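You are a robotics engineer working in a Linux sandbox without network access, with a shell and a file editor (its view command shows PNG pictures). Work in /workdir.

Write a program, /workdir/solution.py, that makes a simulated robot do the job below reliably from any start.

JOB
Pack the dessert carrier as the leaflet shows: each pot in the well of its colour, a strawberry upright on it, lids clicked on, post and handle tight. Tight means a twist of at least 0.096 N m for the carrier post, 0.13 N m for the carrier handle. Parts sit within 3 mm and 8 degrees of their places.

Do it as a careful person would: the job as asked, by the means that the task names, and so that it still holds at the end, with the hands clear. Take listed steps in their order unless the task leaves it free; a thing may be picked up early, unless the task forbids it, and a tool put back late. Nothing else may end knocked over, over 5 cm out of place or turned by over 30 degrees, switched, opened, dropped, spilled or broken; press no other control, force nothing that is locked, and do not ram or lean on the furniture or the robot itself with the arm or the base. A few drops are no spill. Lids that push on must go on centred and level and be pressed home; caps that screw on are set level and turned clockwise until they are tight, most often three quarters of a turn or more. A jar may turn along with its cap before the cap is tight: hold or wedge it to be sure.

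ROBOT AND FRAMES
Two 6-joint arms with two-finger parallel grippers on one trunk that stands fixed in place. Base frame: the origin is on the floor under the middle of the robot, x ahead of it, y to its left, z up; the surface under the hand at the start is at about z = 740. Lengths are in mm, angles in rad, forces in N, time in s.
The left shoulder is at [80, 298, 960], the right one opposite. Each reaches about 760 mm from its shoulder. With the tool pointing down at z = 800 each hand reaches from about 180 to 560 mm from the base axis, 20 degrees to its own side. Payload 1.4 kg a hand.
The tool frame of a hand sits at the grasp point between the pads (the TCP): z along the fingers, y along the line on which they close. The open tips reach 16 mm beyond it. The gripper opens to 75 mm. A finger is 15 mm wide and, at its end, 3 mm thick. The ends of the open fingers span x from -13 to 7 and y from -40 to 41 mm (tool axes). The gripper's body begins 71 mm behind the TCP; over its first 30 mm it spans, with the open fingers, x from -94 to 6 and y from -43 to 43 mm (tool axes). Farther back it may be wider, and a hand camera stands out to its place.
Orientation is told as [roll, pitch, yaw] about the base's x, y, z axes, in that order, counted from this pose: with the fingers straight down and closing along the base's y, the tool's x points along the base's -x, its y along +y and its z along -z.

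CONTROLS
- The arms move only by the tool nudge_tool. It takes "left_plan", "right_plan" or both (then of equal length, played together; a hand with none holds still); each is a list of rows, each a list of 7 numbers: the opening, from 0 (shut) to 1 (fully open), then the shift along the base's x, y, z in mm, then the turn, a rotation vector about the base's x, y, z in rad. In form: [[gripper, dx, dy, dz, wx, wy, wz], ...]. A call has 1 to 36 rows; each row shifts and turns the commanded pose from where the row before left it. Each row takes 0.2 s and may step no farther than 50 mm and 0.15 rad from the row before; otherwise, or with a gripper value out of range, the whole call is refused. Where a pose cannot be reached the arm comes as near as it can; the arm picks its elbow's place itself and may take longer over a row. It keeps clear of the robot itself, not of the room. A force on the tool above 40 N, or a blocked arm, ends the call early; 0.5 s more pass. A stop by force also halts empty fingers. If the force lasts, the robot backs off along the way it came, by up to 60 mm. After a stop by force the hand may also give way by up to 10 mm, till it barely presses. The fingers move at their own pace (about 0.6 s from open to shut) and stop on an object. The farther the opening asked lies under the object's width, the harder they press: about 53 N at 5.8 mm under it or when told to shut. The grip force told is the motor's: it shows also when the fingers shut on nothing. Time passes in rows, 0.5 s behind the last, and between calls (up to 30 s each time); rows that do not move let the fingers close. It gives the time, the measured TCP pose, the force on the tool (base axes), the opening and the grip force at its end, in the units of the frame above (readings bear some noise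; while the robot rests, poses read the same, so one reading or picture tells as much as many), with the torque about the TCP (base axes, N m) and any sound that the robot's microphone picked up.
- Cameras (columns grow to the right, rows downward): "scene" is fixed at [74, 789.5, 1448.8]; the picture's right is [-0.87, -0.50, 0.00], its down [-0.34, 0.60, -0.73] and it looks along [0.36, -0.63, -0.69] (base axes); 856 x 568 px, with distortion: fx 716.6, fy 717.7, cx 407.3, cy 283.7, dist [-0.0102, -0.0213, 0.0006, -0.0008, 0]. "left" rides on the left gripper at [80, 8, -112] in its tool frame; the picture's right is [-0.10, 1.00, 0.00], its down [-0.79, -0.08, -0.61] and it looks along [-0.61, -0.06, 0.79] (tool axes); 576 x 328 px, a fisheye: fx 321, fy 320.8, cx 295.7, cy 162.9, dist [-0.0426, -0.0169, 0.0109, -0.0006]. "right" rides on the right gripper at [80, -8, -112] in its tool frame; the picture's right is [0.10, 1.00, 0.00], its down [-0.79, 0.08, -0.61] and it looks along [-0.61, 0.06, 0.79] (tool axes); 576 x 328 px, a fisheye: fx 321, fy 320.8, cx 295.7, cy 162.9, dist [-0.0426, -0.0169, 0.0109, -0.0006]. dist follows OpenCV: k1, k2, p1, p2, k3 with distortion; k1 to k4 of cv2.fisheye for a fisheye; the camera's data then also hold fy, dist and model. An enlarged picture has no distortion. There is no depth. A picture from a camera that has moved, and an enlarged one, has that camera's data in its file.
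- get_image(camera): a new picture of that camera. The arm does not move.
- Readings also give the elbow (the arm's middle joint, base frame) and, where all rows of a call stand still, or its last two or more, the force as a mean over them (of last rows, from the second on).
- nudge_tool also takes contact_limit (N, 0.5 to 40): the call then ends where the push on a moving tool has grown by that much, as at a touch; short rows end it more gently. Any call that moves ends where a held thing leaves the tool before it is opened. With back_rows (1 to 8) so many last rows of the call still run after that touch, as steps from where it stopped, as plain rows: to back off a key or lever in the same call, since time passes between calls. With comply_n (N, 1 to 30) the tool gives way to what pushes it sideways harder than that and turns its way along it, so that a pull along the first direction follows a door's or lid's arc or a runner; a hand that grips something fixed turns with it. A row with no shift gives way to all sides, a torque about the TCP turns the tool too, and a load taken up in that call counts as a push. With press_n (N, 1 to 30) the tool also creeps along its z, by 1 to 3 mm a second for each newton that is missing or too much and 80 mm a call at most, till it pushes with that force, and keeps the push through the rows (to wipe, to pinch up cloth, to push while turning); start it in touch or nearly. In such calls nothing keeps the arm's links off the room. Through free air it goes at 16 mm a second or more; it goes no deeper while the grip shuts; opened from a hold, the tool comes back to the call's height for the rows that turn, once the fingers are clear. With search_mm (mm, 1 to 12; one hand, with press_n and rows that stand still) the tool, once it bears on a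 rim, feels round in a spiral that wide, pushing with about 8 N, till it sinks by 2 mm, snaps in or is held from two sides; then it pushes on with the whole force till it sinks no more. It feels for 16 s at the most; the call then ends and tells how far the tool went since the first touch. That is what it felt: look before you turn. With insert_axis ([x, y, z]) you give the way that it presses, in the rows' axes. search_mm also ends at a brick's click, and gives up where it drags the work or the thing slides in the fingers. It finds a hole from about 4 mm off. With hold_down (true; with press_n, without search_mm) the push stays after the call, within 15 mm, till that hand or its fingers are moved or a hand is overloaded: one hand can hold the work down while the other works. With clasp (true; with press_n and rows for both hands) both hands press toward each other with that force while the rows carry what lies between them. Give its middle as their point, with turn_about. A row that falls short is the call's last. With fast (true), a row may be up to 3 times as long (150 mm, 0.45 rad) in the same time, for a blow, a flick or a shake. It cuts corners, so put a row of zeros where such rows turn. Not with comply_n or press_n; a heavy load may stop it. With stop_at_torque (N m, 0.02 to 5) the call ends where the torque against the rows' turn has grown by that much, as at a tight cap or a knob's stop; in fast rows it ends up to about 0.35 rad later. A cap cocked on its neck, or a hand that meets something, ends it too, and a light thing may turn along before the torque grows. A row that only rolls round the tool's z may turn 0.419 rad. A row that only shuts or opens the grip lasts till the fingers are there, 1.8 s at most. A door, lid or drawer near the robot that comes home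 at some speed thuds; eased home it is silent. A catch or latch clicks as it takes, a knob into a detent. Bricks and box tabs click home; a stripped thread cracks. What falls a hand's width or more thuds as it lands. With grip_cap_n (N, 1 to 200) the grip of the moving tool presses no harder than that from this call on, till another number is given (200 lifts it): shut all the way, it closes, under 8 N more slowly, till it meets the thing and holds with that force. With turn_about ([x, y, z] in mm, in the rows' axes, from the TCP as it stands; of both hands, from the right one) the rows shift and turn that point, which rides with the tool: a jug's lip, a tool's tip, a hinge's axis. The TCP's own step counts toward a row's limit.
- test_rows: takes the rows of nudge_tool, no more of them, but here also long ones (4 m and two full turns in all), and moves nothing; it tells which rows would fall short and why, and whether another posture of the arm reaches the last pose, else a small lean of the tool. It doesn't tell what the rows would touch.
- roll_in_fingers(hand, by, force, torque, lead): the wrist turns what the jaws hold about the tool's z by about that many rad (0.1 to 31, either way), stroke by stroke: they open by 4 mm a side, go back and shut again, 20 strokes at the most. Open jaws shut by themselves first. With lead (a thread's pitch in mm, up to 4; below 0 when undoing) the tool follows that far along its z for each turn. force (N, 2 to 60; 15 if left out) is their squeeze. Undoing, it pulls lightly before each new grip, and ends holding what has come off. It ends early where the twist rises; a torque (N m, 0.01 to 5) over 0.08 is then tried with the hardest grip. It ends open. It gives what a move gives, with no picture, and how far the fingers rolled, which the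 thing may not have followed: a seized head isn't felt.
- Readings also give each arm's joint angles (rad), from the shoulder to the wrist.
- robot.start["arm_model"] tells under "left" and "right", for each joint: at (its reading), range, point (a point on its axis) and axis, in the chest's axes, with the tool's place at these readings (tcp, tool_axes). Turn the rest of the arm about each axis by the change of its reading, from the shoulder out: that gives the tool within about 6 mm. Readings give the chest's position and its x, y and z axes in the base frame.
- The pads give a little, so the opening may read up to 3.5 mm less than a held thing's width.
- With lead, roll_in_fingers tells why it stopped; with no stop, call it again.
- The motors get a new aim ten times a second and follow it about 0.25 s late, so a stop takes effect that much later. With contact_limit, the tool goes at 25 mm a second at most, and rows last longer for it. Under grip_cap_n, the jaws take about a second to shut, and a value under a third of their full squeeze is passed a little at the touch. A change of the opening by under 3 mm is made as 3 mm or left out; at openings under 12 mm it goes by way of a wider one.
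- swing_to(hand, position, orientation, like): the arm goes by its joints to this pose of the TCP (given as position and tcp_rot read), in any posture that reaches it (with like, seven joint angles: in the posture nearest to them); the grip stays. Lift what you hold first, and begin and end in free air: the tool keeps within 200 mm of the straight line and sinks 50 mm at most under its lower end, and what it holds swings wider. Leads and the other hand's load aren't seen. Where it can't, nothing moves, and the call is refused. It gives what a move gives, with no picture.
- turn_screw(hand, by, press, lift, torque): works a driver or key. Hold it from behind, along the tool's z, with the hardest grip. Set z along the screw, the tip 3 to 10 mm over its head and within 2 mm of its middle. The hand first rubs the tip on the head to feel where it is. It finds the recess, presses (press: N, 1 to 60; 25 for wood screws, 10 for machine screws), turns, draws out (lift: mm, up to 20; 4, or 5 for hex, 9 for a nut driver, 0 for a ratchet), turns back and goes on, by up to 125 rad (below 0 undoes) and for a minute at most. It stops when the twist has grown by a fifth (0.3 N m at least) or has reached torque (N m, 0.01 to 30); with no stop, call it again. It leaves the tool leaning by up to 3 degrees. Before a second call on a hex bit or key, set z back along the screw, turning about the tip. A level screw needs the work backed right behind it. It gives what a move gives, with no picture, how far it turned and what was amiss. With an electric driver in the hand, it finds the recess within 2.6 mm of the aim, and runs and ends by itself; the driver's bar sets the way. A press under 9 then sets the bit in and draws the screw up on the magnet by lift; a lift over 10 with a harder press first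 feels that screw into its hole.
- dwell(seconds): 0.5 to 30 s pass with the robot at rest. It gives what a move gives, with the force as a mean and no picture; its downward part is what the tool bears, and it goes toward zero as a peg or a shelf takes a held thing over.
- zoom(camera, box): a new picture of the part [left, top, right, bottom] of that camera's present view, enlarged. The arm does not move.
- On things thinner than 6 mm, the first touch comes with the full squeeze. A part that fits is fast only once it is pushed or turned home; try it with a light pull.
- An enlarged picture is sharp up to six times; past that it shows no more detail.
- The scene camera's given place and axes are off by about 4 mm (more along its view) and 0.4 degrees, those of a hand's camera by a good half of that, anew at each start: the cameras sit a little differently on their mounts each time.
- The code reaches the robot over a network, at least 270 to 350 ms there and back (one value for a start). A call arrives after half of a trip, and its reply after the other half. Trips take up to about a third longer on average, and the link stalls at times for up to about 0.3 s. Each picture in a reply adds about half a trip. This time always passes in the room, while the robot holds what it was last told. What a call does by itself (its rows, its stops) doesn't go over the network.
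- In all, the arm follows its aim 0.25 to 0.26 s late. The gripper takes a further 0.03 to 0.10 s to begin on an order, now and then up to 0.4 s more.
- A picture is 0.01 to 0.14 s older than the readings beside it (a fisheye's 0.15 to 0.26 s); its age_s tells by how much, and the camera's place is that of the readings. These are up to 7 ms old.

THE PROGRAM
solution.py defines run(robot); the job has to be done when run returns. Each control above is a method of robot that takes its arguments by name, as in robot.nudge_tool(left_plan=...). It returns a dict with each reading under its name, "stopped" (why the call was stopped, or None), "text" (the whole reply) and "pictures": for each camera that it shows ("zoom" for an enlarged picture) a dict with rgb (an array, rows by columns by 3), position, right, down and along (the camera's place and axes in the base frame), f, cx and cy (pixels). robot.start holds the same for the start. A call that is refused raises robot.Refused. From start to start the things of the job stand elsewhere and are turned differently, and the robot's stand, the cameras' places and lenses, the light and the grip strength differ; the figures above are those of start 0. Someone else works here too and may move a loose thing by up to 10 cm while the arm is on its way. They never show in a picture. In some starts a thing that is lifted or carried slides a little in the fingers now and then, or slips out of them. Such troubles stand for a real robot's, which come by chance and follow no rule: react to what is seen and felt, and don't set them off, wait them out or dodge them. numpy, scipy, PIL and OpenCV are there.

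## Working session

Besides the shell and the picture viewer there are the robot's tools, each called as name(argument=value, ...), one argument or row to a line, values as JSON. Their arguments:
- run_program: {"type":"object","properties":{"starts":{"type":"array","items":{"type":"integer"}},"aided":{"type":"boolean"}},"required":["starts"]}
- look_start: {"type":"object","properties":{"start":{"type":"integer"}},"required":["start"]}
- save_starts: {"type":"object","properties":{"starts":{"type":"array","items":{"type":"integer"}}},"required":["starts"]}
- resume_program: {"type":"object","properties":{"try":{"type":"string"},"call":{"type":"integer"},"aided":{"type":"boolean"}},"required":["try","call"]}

Start 0 reads:
t: 0.0
left_position: [338.9, 276.9, 957.9]
left_tcp_rot: [0.005, 0.021, -0.005]
left_force: [0.6, 0.1, 0.3]
left_torque: [-0.02, 0.0, 0.0]
left_width: 75.0
left_gripper_force: 0.0
left_joint angles: [0.073, 0.22, 0.0, 1.672, 1.272, 1.574, 0.07]
left_elbow: [137.0, 294.2, 1217.8]
right_position: [295.8, -406.6, 953.8]
right_tcp_rot: [-0.005, 0.016, -0.01]
right_force: [0.3, 0.4, 0.7]
right_torque: [0.04, 0.02, 0.02]
right_width: 75.0
right_gripper_force: 0.1
right_joint angles: [-0.36, 0.122, 0.0, 1.803, 1.229, 1.581, -0.349]
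right_elbow: [108.9, -318.1, 1222.0]
chest position: [-0.1, -0.1, 960.1]
chest axes: [[1.0, -0.0004, 0.0], [0.0004, 1.0, 0.0], [0.0, 0.0, 1.0]]
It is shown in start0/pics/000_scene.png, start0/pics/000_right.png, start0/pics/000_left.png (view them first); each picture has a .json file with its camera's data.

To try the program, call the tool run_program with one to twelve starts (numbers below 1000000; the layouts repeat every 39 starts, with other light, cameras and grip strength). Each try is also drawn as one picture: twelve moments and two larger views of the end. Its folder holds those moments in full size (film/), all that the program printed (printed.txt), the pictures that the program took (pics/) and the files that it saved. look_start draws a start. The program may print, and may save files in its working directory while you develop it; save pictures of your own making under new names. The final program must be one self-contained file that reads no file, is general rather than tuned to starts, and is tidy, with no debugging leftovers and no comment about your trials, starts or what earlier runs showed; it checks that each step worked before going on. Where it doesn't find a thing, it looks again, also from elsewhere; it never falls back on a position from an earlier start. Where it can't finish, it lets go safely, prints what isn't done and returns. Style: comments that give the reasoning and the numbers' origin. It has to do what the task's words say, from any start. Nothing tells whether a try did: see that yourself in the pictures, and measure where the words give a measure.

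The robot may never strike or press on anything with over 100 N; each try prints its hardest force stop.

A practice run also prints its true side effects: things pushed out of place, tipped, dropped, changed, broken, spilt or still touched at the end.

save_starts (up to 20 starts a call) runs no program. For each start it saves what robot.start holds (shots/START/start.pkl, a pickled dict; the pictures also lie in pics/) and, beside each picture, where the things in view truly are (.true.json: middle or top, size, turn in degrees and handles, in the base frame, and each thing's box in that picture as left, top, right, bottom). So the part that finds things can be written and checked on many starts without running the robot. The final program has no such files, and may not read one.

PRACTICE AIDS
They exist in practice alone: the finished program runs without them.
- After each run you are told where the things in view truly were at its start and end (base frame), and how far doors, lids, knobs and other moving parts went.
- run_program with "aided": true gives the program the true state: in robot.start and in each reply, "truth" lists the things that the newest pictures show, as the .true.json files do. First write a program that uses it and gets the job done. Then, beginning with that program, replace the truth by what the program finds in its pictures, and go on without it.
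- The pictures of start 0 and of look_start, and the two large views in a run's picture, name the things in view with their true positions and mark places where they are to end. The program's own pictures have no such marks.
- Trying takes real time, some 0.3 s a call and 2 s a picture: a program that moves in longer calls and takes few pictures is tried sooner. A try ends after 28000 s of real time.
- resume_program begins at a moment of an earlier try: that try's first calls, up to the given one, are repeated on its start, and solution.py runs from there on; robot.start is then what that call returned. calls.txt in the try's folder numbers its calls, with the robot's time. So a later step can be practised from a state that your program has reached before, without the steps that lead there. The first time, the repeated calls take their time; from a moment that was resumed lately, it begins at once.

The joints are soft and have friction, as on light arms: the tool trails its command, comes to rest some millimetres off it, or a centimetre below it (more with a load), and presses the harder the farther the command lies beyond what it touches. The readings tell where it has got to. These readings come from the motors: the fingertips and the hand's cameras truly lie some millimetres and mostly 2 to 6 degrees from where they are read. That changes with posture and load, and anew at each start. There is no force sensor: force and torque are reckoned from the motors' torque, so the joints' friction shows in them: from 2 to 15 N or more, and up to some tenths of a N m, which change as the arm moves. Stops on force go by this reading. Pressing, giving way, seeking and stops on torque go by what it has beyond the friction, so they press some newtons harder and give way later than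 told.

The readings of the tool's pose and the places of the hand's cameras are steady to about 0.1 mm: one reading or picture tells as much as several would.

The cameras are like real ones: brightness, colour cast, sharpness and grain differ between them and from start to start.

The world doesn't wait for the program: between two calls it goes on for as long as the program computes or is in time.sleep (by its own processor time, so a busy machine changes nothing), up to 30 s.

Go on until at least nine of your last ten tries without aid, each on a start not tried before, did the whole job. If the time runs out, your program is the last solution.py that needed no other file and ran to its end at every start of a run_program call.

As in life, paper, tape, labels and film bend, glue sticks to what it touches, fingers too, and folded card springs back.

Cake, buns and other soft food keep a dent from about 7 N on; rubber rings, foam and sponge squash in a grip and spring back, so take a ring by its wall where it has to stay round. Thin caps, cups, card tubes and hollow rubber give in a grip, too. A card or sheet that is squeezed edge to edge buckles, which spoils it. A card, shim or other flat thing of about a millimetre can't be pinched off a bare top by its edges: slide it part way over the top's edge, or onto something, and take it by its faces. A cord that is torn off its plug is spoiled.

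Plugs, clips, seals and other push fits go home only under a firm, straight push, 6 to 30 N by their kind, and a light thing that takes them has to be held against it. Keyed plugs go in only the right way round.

```bash
cd /workdir; ls -laR . | head -50; cat start0/pics/*.json | head -150; nproc; free -g; python3 -c "import cv2, scipy, numpy; print(cv2.__version__, scipy.__version__, numpy.__version__)"; python3 --version
```

```text
.:
total 16
drwxr-xr-x  4 agent agent 4096 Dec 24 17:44 .
drwxr-xr-x 22 root  root  4096 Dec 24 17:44 ..
drwxr-xr-x  2 agent agent 4096 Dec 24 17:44 pics
drwxr-xr-x  3 agent agent 4096 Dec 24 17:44 start0

./pics:
total 8
drwxr-xr-x 2 agent agent 4096 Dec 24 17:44 .
drwxr-xr-x 4 agent agent 4096 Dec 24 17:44 ..

./start0:
total 12
drwxr-xr-x 3 agent agent 4096 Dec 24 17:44 .
drwxr-xr-x 4 agent agent 4096 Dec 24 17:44 ..
drwxr-xr-x 2 agent agent 4096 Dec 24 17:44 pics

./start0/pics:
total 1156
drwxr-xr-x 2 agent agent   4096 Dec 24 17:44 .
drwxr-xr-x 3 agent agent   4096 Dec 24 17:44 ..
-rw-r--r-- 1 agent agent    275 Jan  1  1970 000_left.json
-rw-r--r-- 1 agent agent 258894 Jan  1  1970 000_left.png
-rw-r--r-- 1 agent agent    275 Jan  1  1970 000_right.json
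-rw-r--r-- 1 agent agent 247755 Jan  1  1970 000_right.png
-rw-r--r-- 1 agent agent    275 Jan  1  1970 000_scene.json
-rw-r--r-- 1 agent agent 650661 Jan  1  1970 000_scene.png
{"position": [262.2, 284.1, 1072.6], "right": [0.1025, 0.9947, 0.0033], "down": [0.7992, -0.0843, 0.5952], "along": [0.5923, -0.0583, -0.8036], "f": 321.0, "cx": 295.7, "cy": 162.9, "fy": 320.8, "dist": [-0.0426, -0.0169, 0.0109, -0.0006], "model": "fisheye", "age_s": 0.168}{"position": [217.3, -412.9, 1067.1], "right": [-0.087, 0.9962, -0.0042], "down": [0.7971, 0.0721, 0.5996], "along": [0.5976, 0.0487, -0.8003], "f": 321.0, "cx": 295.7, "cy": 162.9, "fy": 320.8, "dist": [-0.0426, -0.0169, 0.0109, -0.0006], "model": "fisheye", "age_s": 0.217}{"position": [74.0, 789.5, 1448.8], "right": [-0.8667, -0.4989, 0.0], "down": [-0.343, 0.5958, -0.7262], "along": [0.3623, -0.6294, -0.6875], "f": 716.6, "cx": 407.3, "cy": 283.7, "fy": 717.7, "dist": [-0.0102, -0.0213, 0.0006, -0.0008, 0], "model": "radial", "age_s": 0.035}2
               total        used        free      shared  buff/cache   available
Mem:               3           0           3           0           0           3
Swap:              0           0           0
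4.12.0 1.16.1 2.3.5
Python 3.13.15
```

View /workdir/start0/pics/000_scene.png

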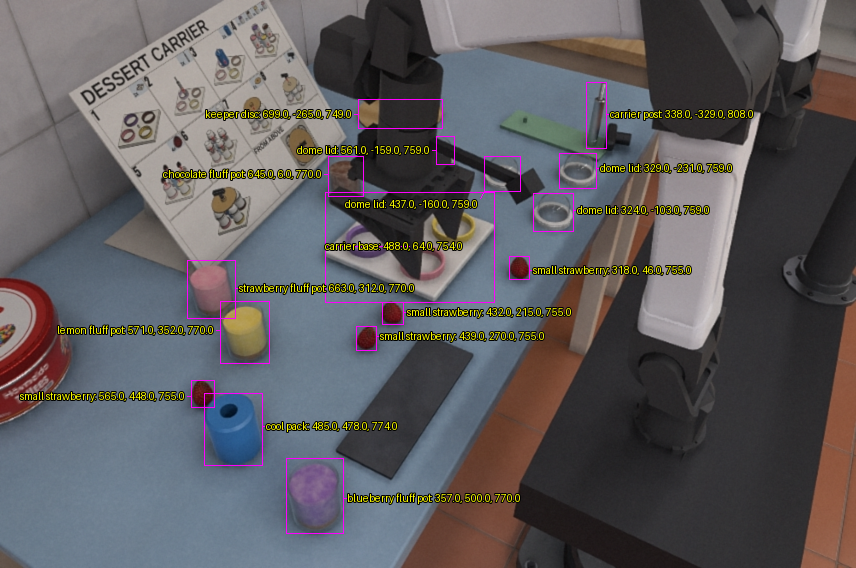

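View /workdir/start0/pics/000_right.png

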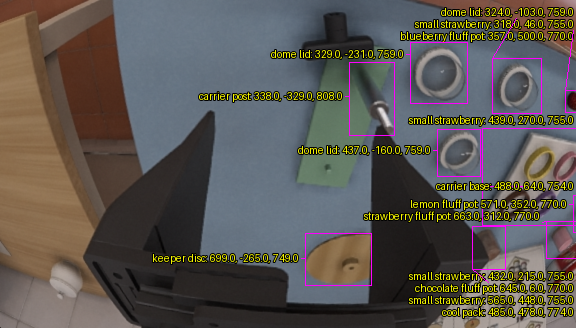

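View /workdir/start0/pics/000_left.png

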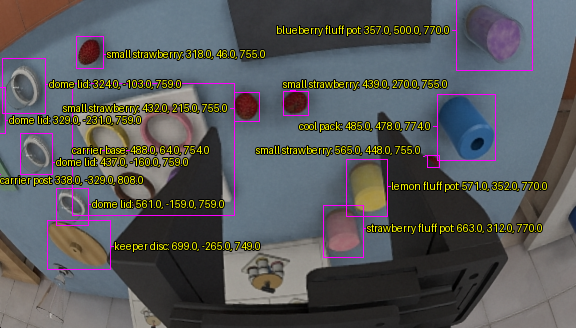

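save_starts(
  starts=[0,1,2,3,4,5,6,7,8,9,10,11,12,13,14,15,16,17,18,19],
)

```text
shots/0: start.pkl, pics/000_scene.true.json, pics/000_right.true.json, pics/000_left.true.json
shots/1: start.pkl, pics/000_scene.true.json, pics/000_right.true.json, pics/000_left.true.json
shots/2: start.pkl, pics/000_scene.true.json, pics/000_right.true.json, pics/000_left.true.json
shots/3: start.pkl, pics/000_scene.true.json, pics/000_right.true.json, pics/000_left.true.json
shots/4: start.pkl, pics/000_scene.true.json, pics/000_right.true.json, pics/000_left.true.json
shots/5: start.pkl, pics/000_scene.true.json, pics/000_right.true.json, pics/000_left.true.json
shots/6: start.pkl, pics/000_scene.true.json, pics/000_right.true.json, pics/000_left.true.json
shots/7: start.pkl, pics/000_scene.true.json, pics/000_right.true.json, pics/000_left.true.json
shots/8: start.pkl, pics/000_scene.true.json, pics/000_right.true.json, pics/000_left.true.json
shots/9: start.pkl, pics/000_scene.true.json, pics/000_right.true.json, pics/000_left.true.json
shots/10: start.pkl, pics/000_scene.true.json, pics/000_right.true.json, pics/000_left.true.json
shots/11: start.pkl, pics/000_scene.true.json, pics/000_right.true.json, pics/000_left.true.json
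shots/12: start.pkl, pics/000_scene.true.json, pics/000_right.true.json, pics/000_left.true.json
shots/13: start.pkl, pics/000_scene.true.json, pics/000_right.true.json, pics/000_left.true.json
shots/14: start.pkl, pics/000_scene.true.json, pics/000_right.true.json, pics/000_left.true.json
shots/15: start.pkl, pics/000_scene.true.json, pics/000_right.true.json, pics/000_left.true.json
shots/16: start.pkl, pics/000_scene.true.json, pics/000_right.true.json, pics/000_left.true.json
shots/17: start.pkl, pics/000_scene.true.json, pics/000_right.true.json, pics/000_left.true.json
shots/18: start.pkl, pics/000_scene.true.json, pics/000_right.true.json, pics/000_left.true.json
shots/19: start.pkl, pics/000_scene.true.json, pics/000_right.true.json, pics/000_left.true.json
```

look_start(
  start=1,
)

```text
t: 0.0
left_position: [302.1, 256.9, 958.5]
left_tcp_rot: [0.01, -0.003, -0.007]
left_force: [-0.8, 0.3, 0.0]
left_torque: [0.04, 0.01, 0.02]
left_width: 75.1
left_gripper_force: 0.0
left_joint angles: [0.157, 0.068, 0.0, 1.84, 1.232, 1.583, 0.15]
left_elbow: [97.9, 294.0, 1223.1]
right_position: [263.4, -66.5, 1010.7]
right_tcp_rot: [-0.002, -0.002, 0.014]
right_force: [-0.5, -0.3, 0.2]
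right_torque: [0.0, 0.03, -0.02]
right_width: 75.1
right_gripper_force: 0.1
right_joint angles: [0.759, 0.274, 0.0, 1.391, 1.477, 1.574, 0.745]
right_elbow: [125.9, -237.0, 1214.0]
chest position: [-0.2, 0.2, 959.9]
chest axes: [[1.0, -0.0004, 0.0], [0.0004, 1.0, 0.0], [0.0, 0.0, 1.0]]
pictures: runs/002_start1/pics/000_scene.png, runs/002_start1/pics/000_right.png, runs/002_start1/pics/000_left.png
```

```bash
cd /workdir; ls shots/0 shots/0/pics; for c in scene right left; do echo == $c; cat shots/0/pics/000_$c.true.json; echo; done; python3 -c "
import pickle
d=pickle.load(open('shots/0/start.pkl','rb'))
for k,v in d.items():
    if k=='pictures':
        for kk,vv in v.items(): print(kk,{a:(b if a!='rgb' else b.shape) for a,b in vv.items()})
    else: print(k,':',v)
"
```

```text
shots/0:
pics
start.pkl

shots/0/pics:
000_left.json
000_left.png
000_left.true.json
000_right.json
000_right.png
000_right.true.json
000_scene.json
000_scene.png
000_scene.true.json
== scene
{"time_s": 0.0, "things": [{"name": "carrier base", "centre": [488.0, 64.0, 754.0], "size": [190.0, 190.0, 28.0], "yaw": -92.0, "tilt": 0, "foot_top_z": [740.0, 768.0], "box": [325, 192, 494, 302]}, {"name": "strawberry fluff pot", "centre": [663.0, 312.0, 770.0], "size": [54.0, 54.0, 60.0], "yaw": -180.0, "tilt": 0, "foot_top_z": [740.0, 800.0], "box": [187, 260, 235, 318]}, {"name": "small strawberry", "centre": [439.0, 270.0, 755.0], "size": [27.0, 28.0, 30.0], "yaw": -127.0, "tilt": 0, "foot_top_z": [740.0, 770.0], "box": [356, 326, 376, 350]}, {"name": "lemon fluff pot", "centre": [571.0, 352.0, 770.0], "size": [54.0, 54.0, 60.0], "yaw": -135.0, "tilt": 0, "foot_top_z": [740.0, 800.0], "box": [220, 301, 269, 363]}, {"name": "small strawberry", "centre": [432.0, 215.0, 755.0], "size": [27.0, 28.0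, 30.0], "yaw": -5.0, "tilt": 0, "foot_top_z": [740.0, 770.0], "box": [382, 302, 403, 324]}, {"name": "chocolate fluff pot", "centre": [645.0, 6.0, 770.0], "size": [54.0, 54.0, 60.0], "yaw": 83.0, "tilt": 0, "foot_top_z": [740.0, 800.0], "box": [328, 156, 363, 196]}, {"name": "small strawberry", "centre": [565.0, 448.0, 755.0], "size": [27.0, 28.0, 30.0], "yaw": -69.0, "tilt": 0, "foot_top_z": [740.0, 770.0], "box": [191, 380, 214, 407]}, {"name": "blueberry fluff pot", "centre": [357.0, 500.0, 770.0], "size": [54.0, 54.0, 60.0], "yaw": -40.0, "tilt": 0, "foot_top_z": [740.0, 800.0], "box": [286, 458, 343, 533]}, {"name": "small strawberry", "centre": [318.0, 46.0, 755.0], "size": [27.0, 28.0, 30.0], "yaw": -50.0, "tilt": 0, "foot_top_z": [740.0, 770.0], "box": [509, 256, 529, 279]}, {"name": "cool pack", "centre": [485.0, 478.0, 774.0], "size": [54.0, 54.0, 68.0], "yaw": 92.0, "tilt": 0, "foot_top_z": [740.0, 808.0], "box": [204, 393, 262, 465]}, {"name": "keeper disc", "centre": [699.0, -265.0, 749.0], "size": [164.0, 164.0, 18.0], "yaw": -178.0, "tilt": 0, "foot_top_z": [740.0, 758.0], "box": [358, 99, 442, 128]}, {"name": "dome lid", "centre": [324.0, -103.0, 759.0], "size": [61.0, 61.0, 38.0], "yaw": -53.0, "tilt": 0, "foot_top_z": [740.0, 778.0], "box": [533, 193, 573, 231]}, {"name": "dome lid", "centre": [561.0, -159.0, 759.0], "size": [61.0, 61.0, 38.0], "yaw": -169.0, "tilt": 0, "foot_top_z": [740.0, 778.0], "box": [436, 136, 454, 164]}, {"name": "dome lid", "centre": [437.0, -160.0, 759.0], "size": [61.0, 61.0, 38.0], "yaw": 138.0, "tilt": 0, "foot_top_z": [740.0, 778.0], "box": [484, 156, 520, 191]}, {"name": "dome lid", "centre": [329.0, -231.0, 759.0], "size": [61.0, 61.0, 38.0], "yaw": -142.0, "tilt": 0, "foot_top_z": [740.0, 778.0], "box": [559, 153, 596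, 188]}, {"name": "carrier post", "centre": [338.0, -329.0, 808.0], "size": [18.0, 18.0, 121.0], "yaw": -96.0, "tilt": 0, "foot_top_z": [748.0, 869.0], "box": [586, 82, 606, 148]}]}
== right
{"time_s": 0.0, "things": [{"name": "carrier base", "centre": [488.0, 64.0, 754.0], "size": [190.0, 190.0, 28.0], "yaw": -92.0, "tilt": 0, "foot_top_z": [740.0, 768.0], "box": [482, 128, 585, 225]}, {"name": "strawberry fluff pot", "centre": [663.0, 312.0, 770.0], "size": [54.0, 54.0, 60.0], "yaw": -180.0, "tilt": 0, "foot_top_z": [740.0, 800.0], "box": [546, 221, 577, 258]}, {"name": "small strawberry", "centre": [439.0, 270.0, 755.0], "size": [27.0, 28.0, 30.0], "yaw": -127.0, "tilt": 0, "foot_top_z": [740.0, 770.0], "box": [593, 159, 602, 172]}, {"name": "lemon fluff pot", "centre": [571.0, 352.0, 770.0], "size": [54.0, 54.0, 60.0], "yaw": -135.0, "tilt": 0, "foot_top_z": [740.0, 800.0], "box": [573, 195, 601, 232]}, {"name": "small strawberry", "centre": [432.0, 215.0, 755.0], "size": [27.0, 28.0, 30.0], "yaw": -5.0, "tilt": 0, "foot_top_z": [740.0, 770.0], "box": [583, 154, 593, 171]}, {"name": "chocolate fluff pot", "centre": [645.0, 6.0, 770.0], "size": [54.0, 54.0, 60.0], "yaw": 83.0, "tilt": 0, "foot_top_z": [740.0, 800.0], "box": [472, 226, 505, 269]}, {"name": "small strawberry", "centre": [565.0, 448.0, 755.0], "size": [27.0, 28.0, 30.0], "yaw": -69.0, "tilt": 0, "foot_top_z": [740.0, 770.0], "box": [595, 198, 604, 212]}, {"name": "blueberry fluff pot", "centre": [357.0, 500.0, 770.0], "size": [54.0, 54.0, 60.0], "yaw": -40.0, "tilt": 0, "foot_top_z": [740.0, 800.0], "box": [634, 141, 637, 154]}, {"name": "small strawberry", "centre": [318.0, 46.0, 755.0], "size": [27.0, 28.0, 30.0], "yaw": -50.0, "tilt": 0, "foot_top_z": [740.0, 770.0], "box": [565, 90, 581, 112]}, {"name":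 "cool pack", "centre": [485.0, 478.0, 774.0], "size": [54.0, 54.0, 68.0], "yaw": 92.0, "tilt": 0, "foot_top_z": [740.0, 808.0], "box": [609, 171, 634, 206]}, {"name": "keeper disc", "centre": [699.0, -265.0, 749.0], "size": [164.0, 164.0, 18.0], "yaw": -178.0, "tilt": 0, "foot_top_z": [740.0, 758.0], "box": [305, 233, 371, 285]}, {"name": "dome lid", "centre": [324.0, -103.0, 759.0], "size": [61.0, 61.0, 38.0], "yaw": -53.0, "tilt": 0, "foot_top_z": [740.0, 778.0], "box": [492, 58, 541, 113]}, {"name": "dome lid", "centre": [561.0, -159.0, 759.0], "size": [61.0, 61.0, 38.0], "yaw": -169.0, "tilt": 0, "foot_top_z": [740.0, 778.0]}, {"name": "dome lid", "centre": [437.0, -160.0, 759.0], "size": [61.0, 61.0, 38.0], "yaw": 138.0, "tilt": 0, "foot_top_z": [740.0, 778.0], "box": [437, 129, 480, 176]}, {"name": "dome lid", "centre": [329.0, -231.0, 759.0], "size": [61.0, 61.0, 38.0], "yaw": -142.0, "tilt": 0, "foot_top_z": [740.0, 778.0], "box": [410, 42, 467, 103]}, {"name": "carrier post", "centre": [338.0, -329.0, 808.0], "size": [18.0, 18.0, 121.0], "yaw": -96.0, "tilt": 0, "foot_top_z": [748.0, 869.0], "box": [349, 62, 394, 135]}]}
== left
{"time_s": 0.0, "things": [{"name": "carrier base", "centre": [488.0, 64.0, 754.0], "size": [190.0, 190.0, 28.0], "yaw": -92.0, "tilt": 0, "foot_top_z": [740.0, 768.0], "box": [72, 83, 234, 215]}, {"name": "strawberry fluff pot", "centre": [663.0, 312.0, 770.0], "size": [54.0, 54.0, 60.0], "yaw": -180.0, "tilt": 0, "foot_top_z": [740.0, 800.0], "box": [323, 205, 363, 257]}, {"name": "small strawberry", "centre": [439.0, 270.0, 755.0], "size": [27.0, 28.0, 30.0], "yaw": -127.0, "tilt": 0, "foot_top_z": [740.0, 770.0], "box": [283, 91, 308, 115]}, {"name": "lemon fluff pot", "centre": [571.0, 352.0, 770.0], "size": [54.0, 54.0, 60.0], "yaw":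 -135.0, "tilt": 0, "foot_top_z": [740.0, 800.0], "box": [346, 159, 387, 216]}, {"name": "small strawberry", "centre": [432.0, 215.0, 755.0], "size": [27.0, 28.0, 30.0], "yaw": -5.0, "tilt": 0, "foot_top_z": [740.0, 770.0], "box": [234, 92, 259, 121]}, {"name": "chocolate fluff pot", "centre": [645.0, 6.0, 770.0], "size": [54.0, 54.0, 60.0], "yaw": 83.0, "tilt": 0, "foot_top_z": [740.0, 800.0]}, {"name": "small strawberry", "centre": [565.0, 448.0, 755.0], "size": [27.0, 28.0, 30.0], "yaw": -69.0, "tilt": 0, "foot_top_z": [740.0, 770.0], "box": [427, 155, 439, 167]}, {"name": "blueberry fluff pot", "centre": [357.0, 500.0, 770.0], "size": [54.0, 54.0, 60.0], "yaw": -40.0, "tilt": 0, "foot_top_z": [740.0, 800.0], "box": [456, -4, 532, 70]}, {"name": "small strawberry", "centre": [318.0, 46.0, 755.0], "size": [27.0, 28.0, 30.0], "yaw": -50.0, "tilt": 0, "foot_top_z": [740.0, 770.0], "box": [76, 36, 103, 68]}, {"name": "cool pack", "centre": [485.0, 478.0, 774.0], "size": [54.0, 54.0, 68.0], "yaw": 92.0, "tilt": 0, "foot_top_z": [740.0, 808.0], "box": [437, 94, 495, 160]}, {"name": "keeper disc", "centre": [699.0, -265.0, 749.0], "size": [164.0, 164.0, 18.0], "yaw": -178.0, "tilt": 0, "foot_top_z": [740.0, 758.0], "box": [47, 220, 110, 269]}, {"name": "dome lid", "centre": [324.0, -103.0, 759.0], "size": [61.0, 61.0, 38.0], "yaw": -53.0, "tilt": 0, "foot_top_z": [740.0, 778.0], "box": [2, 58, 45, 113]}, {"name": "dome lid", "centre": [561.0, -159.0, 759.0], "size": [61.0, 61.0, 38.0], "yaw": -169.0, "tilt": 0, "foot_top_z": [740.0, 778.0], "box": [56, 188, 88, 225]}, {"name": "dome lid", "centre": [437.0, -160.0, 759.0], "size": [61.0, 61.0, 38.0], "yaw": 138.0, "tilt": 0, "foot_top_z": [740.0, 778.0], "box": [20, 133, 52, 174]}, {"name": "dome lid", "centre": [329.0, -231.0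, 759.0], "size": [61.0, 61.0, 38.0], "yaw": -142.0, "tilt": 0, "foot_top_z": [740.0, 778.0], "box": [-28, 87, 5, 133]}, {"name": "carrier post", "centre": [338.0, -329.0, 808.0], "size": [18.0, 18.0, 121.0], "yaw": -96.0, "tilt": 0, "foot_top_z": [748.0, 869.0], "box": [-46, 121, -25, 156]}]}
stopped : None
text : t: 0.0
left_position: [338.9, 276.9, 957.9]
left_tcp_rot: [0.005, 0.021, -0.005]
left_force: [0.6, 0.1, 0.3]
left_torque: [-0.02, 0.0, 0.0]
left_width: 75.0
left_gripper_force: 0.0
left_joint angles: [0.073, 0.22, 0.0, 1.672, 1.272, 1.574, 0.07]
left_elbow: [137.0, 294.2, 1217.8]
right_position: [295.8, -406.6, 953.8]
right_tcp_rot: [-0.005, 0.016, -0.01]
right_force: [0.3, 0.4, 0.7]
right_torque: [0.04, 0.02, 0.02]
right_width: 75.0
right_gripper_force: 0.1
right_joint angles: [-0.36, 0.122, 0.0, 1.803, 1.229, 1.581, -0.349]
right_elbow: [108.9, -318.1, 1222.0]
chest position: [-0.1, -0.1, 960.1]
chest axes: [[1.0, -0.0004, 0.0], [0.0004, 1.0, 0.0], [0.0, 0.0, 1.0]]
t : 0.0
left_position : [338.9, 276.9, 957.9]
left_tcp_rot : [0.005, 0.021, -0.005]
left_force : [0.6, 0.1, 0.3]
left_torque : [-0.02, 0.0, 0.0]
left_width : 75.0
left_gripper_force : 0.0
left_joint angles : [0.073, 0.22, 0.0, 1.672, 1.272, 1.574, 0.07]
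left_elbow : [137.0, 294.2, 1217.8]
right_position : [295.8, -406.6, 953.8]
right_tcp_rot : [-0.005, 0.016, -0.01]
right_force : [0.3, 0.4, 0.7]
right_torque : [0.04, 0.02, 0.02]
right_width : 75.0
right_gripper_force : 0.1
right_joint angles : [-0.36, 0.122, 0.0, 1.803, 1.229, 1.581, -0.349]
right_elbow : [108.9, -318.1, 1222.0]
chest position : [-0.1, -0.1, 960.1]
chest axes : [[1.0, -0.0004, 0.0], [0.0004, 1.0, 0.0], [0.0, 0.0, 1.0]]
scene {'position': array([  74. ,  789.5, 1448.8]), 'right': array([-0.8667, -0.4989,  0.    ]), 'down': array([-0.343 ,  0.5958, -0.7262]), 'along': array([ 0.3623, -0.6294, -0.6875]), 'f': 716.6, 'cx': 407.3, 'cy': 283.7, 'fy': 717.7, 'dist': array([-0.0102, -0.0213,  0.0006, -0.0008,  0.    ]), 'model': 'radial', 'age_s': 0.035, 'rgb': (568, 856, 3)}
right {'position': array([ 217.3, -412.9, 1067.1]), 'right': array([-0.087 ,  0.9962, -0.0042]), 'down': array([0.7971, 0.0721, 0.5996]), 'along': array([ 0.5976,  0.0487, -0.8003]), 'f': 321.0, 'cx': 295.7, 'cy': 162.9, 'fy': 320.8, 'dist': array([-0.0426, -0.0169,  0.0109, -0.0006]), 'model': 'fisheye', 'age_s': 0.217, 'rgb': (328, 576, 3)}
left {'position': array([ 262.2,  284.1, 1072.6]), 'right': array([0.1025, 0.9947, 0.0033]), 'down': array([ 0.7992, -0.0843,  0.5952]), 'along': array([ 0.5923, -0.0583, -0.8036]), 'f': 321.0, 'cx': 295.7, 'cy': 162.9, 'fy': 320.8, 'dist': array([-0.0426, -0.0169,  0.0109, -0.0006]), 'model': 'fisheye', 'age_s': 0.168, 'rgb': (328, 576, 3)}
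arm_model : {'left': {'at': [0.07418, 0.21939, 0.0, 1.67185, 1.27165, 1.57499, 0.06964], 'range': [[-2.58309, 3.01942], [-1.53589, 2.05949], [0.0, 0.0], [0.03491, 3.05433], [-1.53589, 1.53589], [0.03491, 3.10669], [-2.05949, 2.05949]], 'point': [[60.0, 300.0, -40.9], [79.9, 298.5, 0.0], [79.9, 298.5, 0.0], [137.2, 294.2, 257.7], [388.0, 275.6, 237.4], [425.8, 272.8, 162.6], [385.7, 276.0, 128.2]], 'axis': [[0.0, 0.0, -1.0], [0.0741, 0.9973, 0.0], [0.0, 0.0, 0.0], [0.0741, 0.9973, 0.0], [0.0741, 0.9973, 0.0], [0.997, -0.0741, -0.0214], [0.021, -0.0058, 0.9998]], 'slides': [False, False, False, False, False, False, False], 'tcp': [338.9, 276.9, -1.9], 'tool_axes': [[-0.9998, 0.0045, 0.021], [0.0047, 1.0, 0.0057], [-0.021, 0.0058, -0.9998]]}, 'right': {'at': [-0.35884, 0.122, 0.0, 1.8031, 1.22924, 1.58127, -0.34872], 'range': [[-2.58309, 3.01942], [-1.53589, 2.05949], [0.0, 0.0], [0.03491, 3.05433], [-1.53589, 1.53589], [0.03491, 3.10669], [-2.05949, 2.05949]], 'point': [[60.0, -300.0, -40.9], [78.7, -307.0, 0.0], [78.7, -307.0, 0.0], [108.8, -318.3, 262.0], [343.4, -406.3, 233.3], [379.5, -419.9, 158.8], [342.0, -406.2, 124.0]], 'axis': [[0.0, 0.0, 1.0], [0.3512, 0.9363, 0.0], [0.0, 0.0, 0.0], [0.3512, 0.9363, 0.0], [0.3512, 0.9363, 0.0], [-0.9362, 0.3512, 0.0127], [-0.0155, -0.0053, -0.9999]], 'slides': [False, False, False, False, False, False, False], 'tcp': [296.0, -406.4, -6.3], 'tool_axes': [[-0.9998, 0.0101, 0.0155], [0.01, 0.9999, -0.0055], [-0.0155, -0.0053, -0.9999]]}}
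```

View /workdir/runs/002_start1/pics/000_scene.png

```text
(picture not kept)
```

```bash
cd /workdir; cat > tools_sheet.py <<'E'
import sys, cv2, numpy as np
def sheet(files, out, cols=2, scale=1.0):
    ims=[cv2.imread(f) for f in files]
    h=max(i.shape[0] for i in ims); w=max(i.shape[1] for i in ims)
    rows=(len(ims)+cols-1)//cols
    S=np.zeros((rows*h,cols*w,3),np.uint8)
    for k,(i,f) in enumerate(zip(ims,files)):
        i=i.copy()
        cv2.putText(i,f[-34:],(3,14),0,0.5,(0,255,255),1)
        S[(k//cols)*h:(k//cols)*h+i.shape[0],(k%cols)*w:(k%cols)*w+i.shape[1]]=i
    if scale!=1: S=cv2.resize(S,None,fx=scale,fy=scale,interpolation=cv2.INTER_AREA if scale<1 else cv2.INTER_CUBIC)
    cv2.imwrite(out,S)
if __name__=='__main__':
    sheet(sys.argv[4:],sys.argv[1],int(sys.argv[2]),float(sys.argv[3]))
E
mkdir -p v; python3 tools_sheet.py v/s1.png 3 0.75 $(for i in 2 3 4 5 6 7 8 9 10; do echo shots/$i/pics/000_scene.png; done); python3 tools_sheet.py v/s2.png 3 0.75 $(for i in 11 12 13 14 15 16 17 18 19; do echo shots/$i/pics/000_scene.png; done)
```

```text
(no output)
```

save_starts(
  starts=[20,21,22,23,24,25,26,27,28,29,30,31,32,33,34,35,36,37,38],
)

```text
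shots/20: start.pkl, pics/000_scene.true.json, pics/000_right.true.json, pics/000_left.true.json
shots/21: start.pkl, pics/000_scene.true.json, pics/000_right.true.json, pics/000_left.true.json
shots/22: start.pkl, pics/000_scene.true.json, pics/000_right.true.json, pics/000_left.true.json
shots/23: start.pkl, pics/000_scene.true.json, pics/000_right.true.json, pics/000_left.true.json
shots/24: start.pkl, pics/000_scene.true.json, pics/000_right.true.json, pics/000_left.true.json
shots/25: start.pkl, pics/000_scene.true.json, pics/000_right.true.json, pics/000_left.true.json
shots/26: start.pkl, pics/000_scene.true.json, pics/000_right.true.json, pics/000_left.true.json
shots/27: start.pkl, pics/000_scene.true.json, pics/000_right.true.json, pics/000_left.true.json
shots/28: start.pkl, pics/000_scene.true.json, pics/000_right.true.json, pics/000_left.true.json
shots/29: start.pkl, pics/000_scene.true.json, pics/000_right.true.json, pics/000_left.true.json
shots/30: start.pkl, pics/000_scene.true.json, pics/000_right.true.json, pics/000_left.true.json
shots/31: start.pkl, pics/000_scene.true.json, pics/000_right.true.json, pics/000_left.true.json
shots/32: start.pkl, pics/000_scene.true.json, pics/000_right.true.json, pics/000_left.true.json
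shots/33: start.pkl, pics/000_scene.true.json, pics/000_right.true.json, pics/000_left.true.json
shots/34: start.pkl, pics/000_scene.true.json, pics/000_right.true.json, pics/000_left.true.json
shots/35: start.pkl, pics/000_scene.true.json, pics/000_right.true.json, pics/000_left.true.json
shots/36: start.pkl, pics/000_scene.true.json, pics/000_right.true.json, pics/000_left.true.json
shots/37: start.pkl, pics/000_scene.true.json, pics/000_right.true.json, pics/000_left.true.json
shots/38: start.pkl, pics/000_scene.true.json, pics/000_right.true.json, pics/000_left.true.json
```

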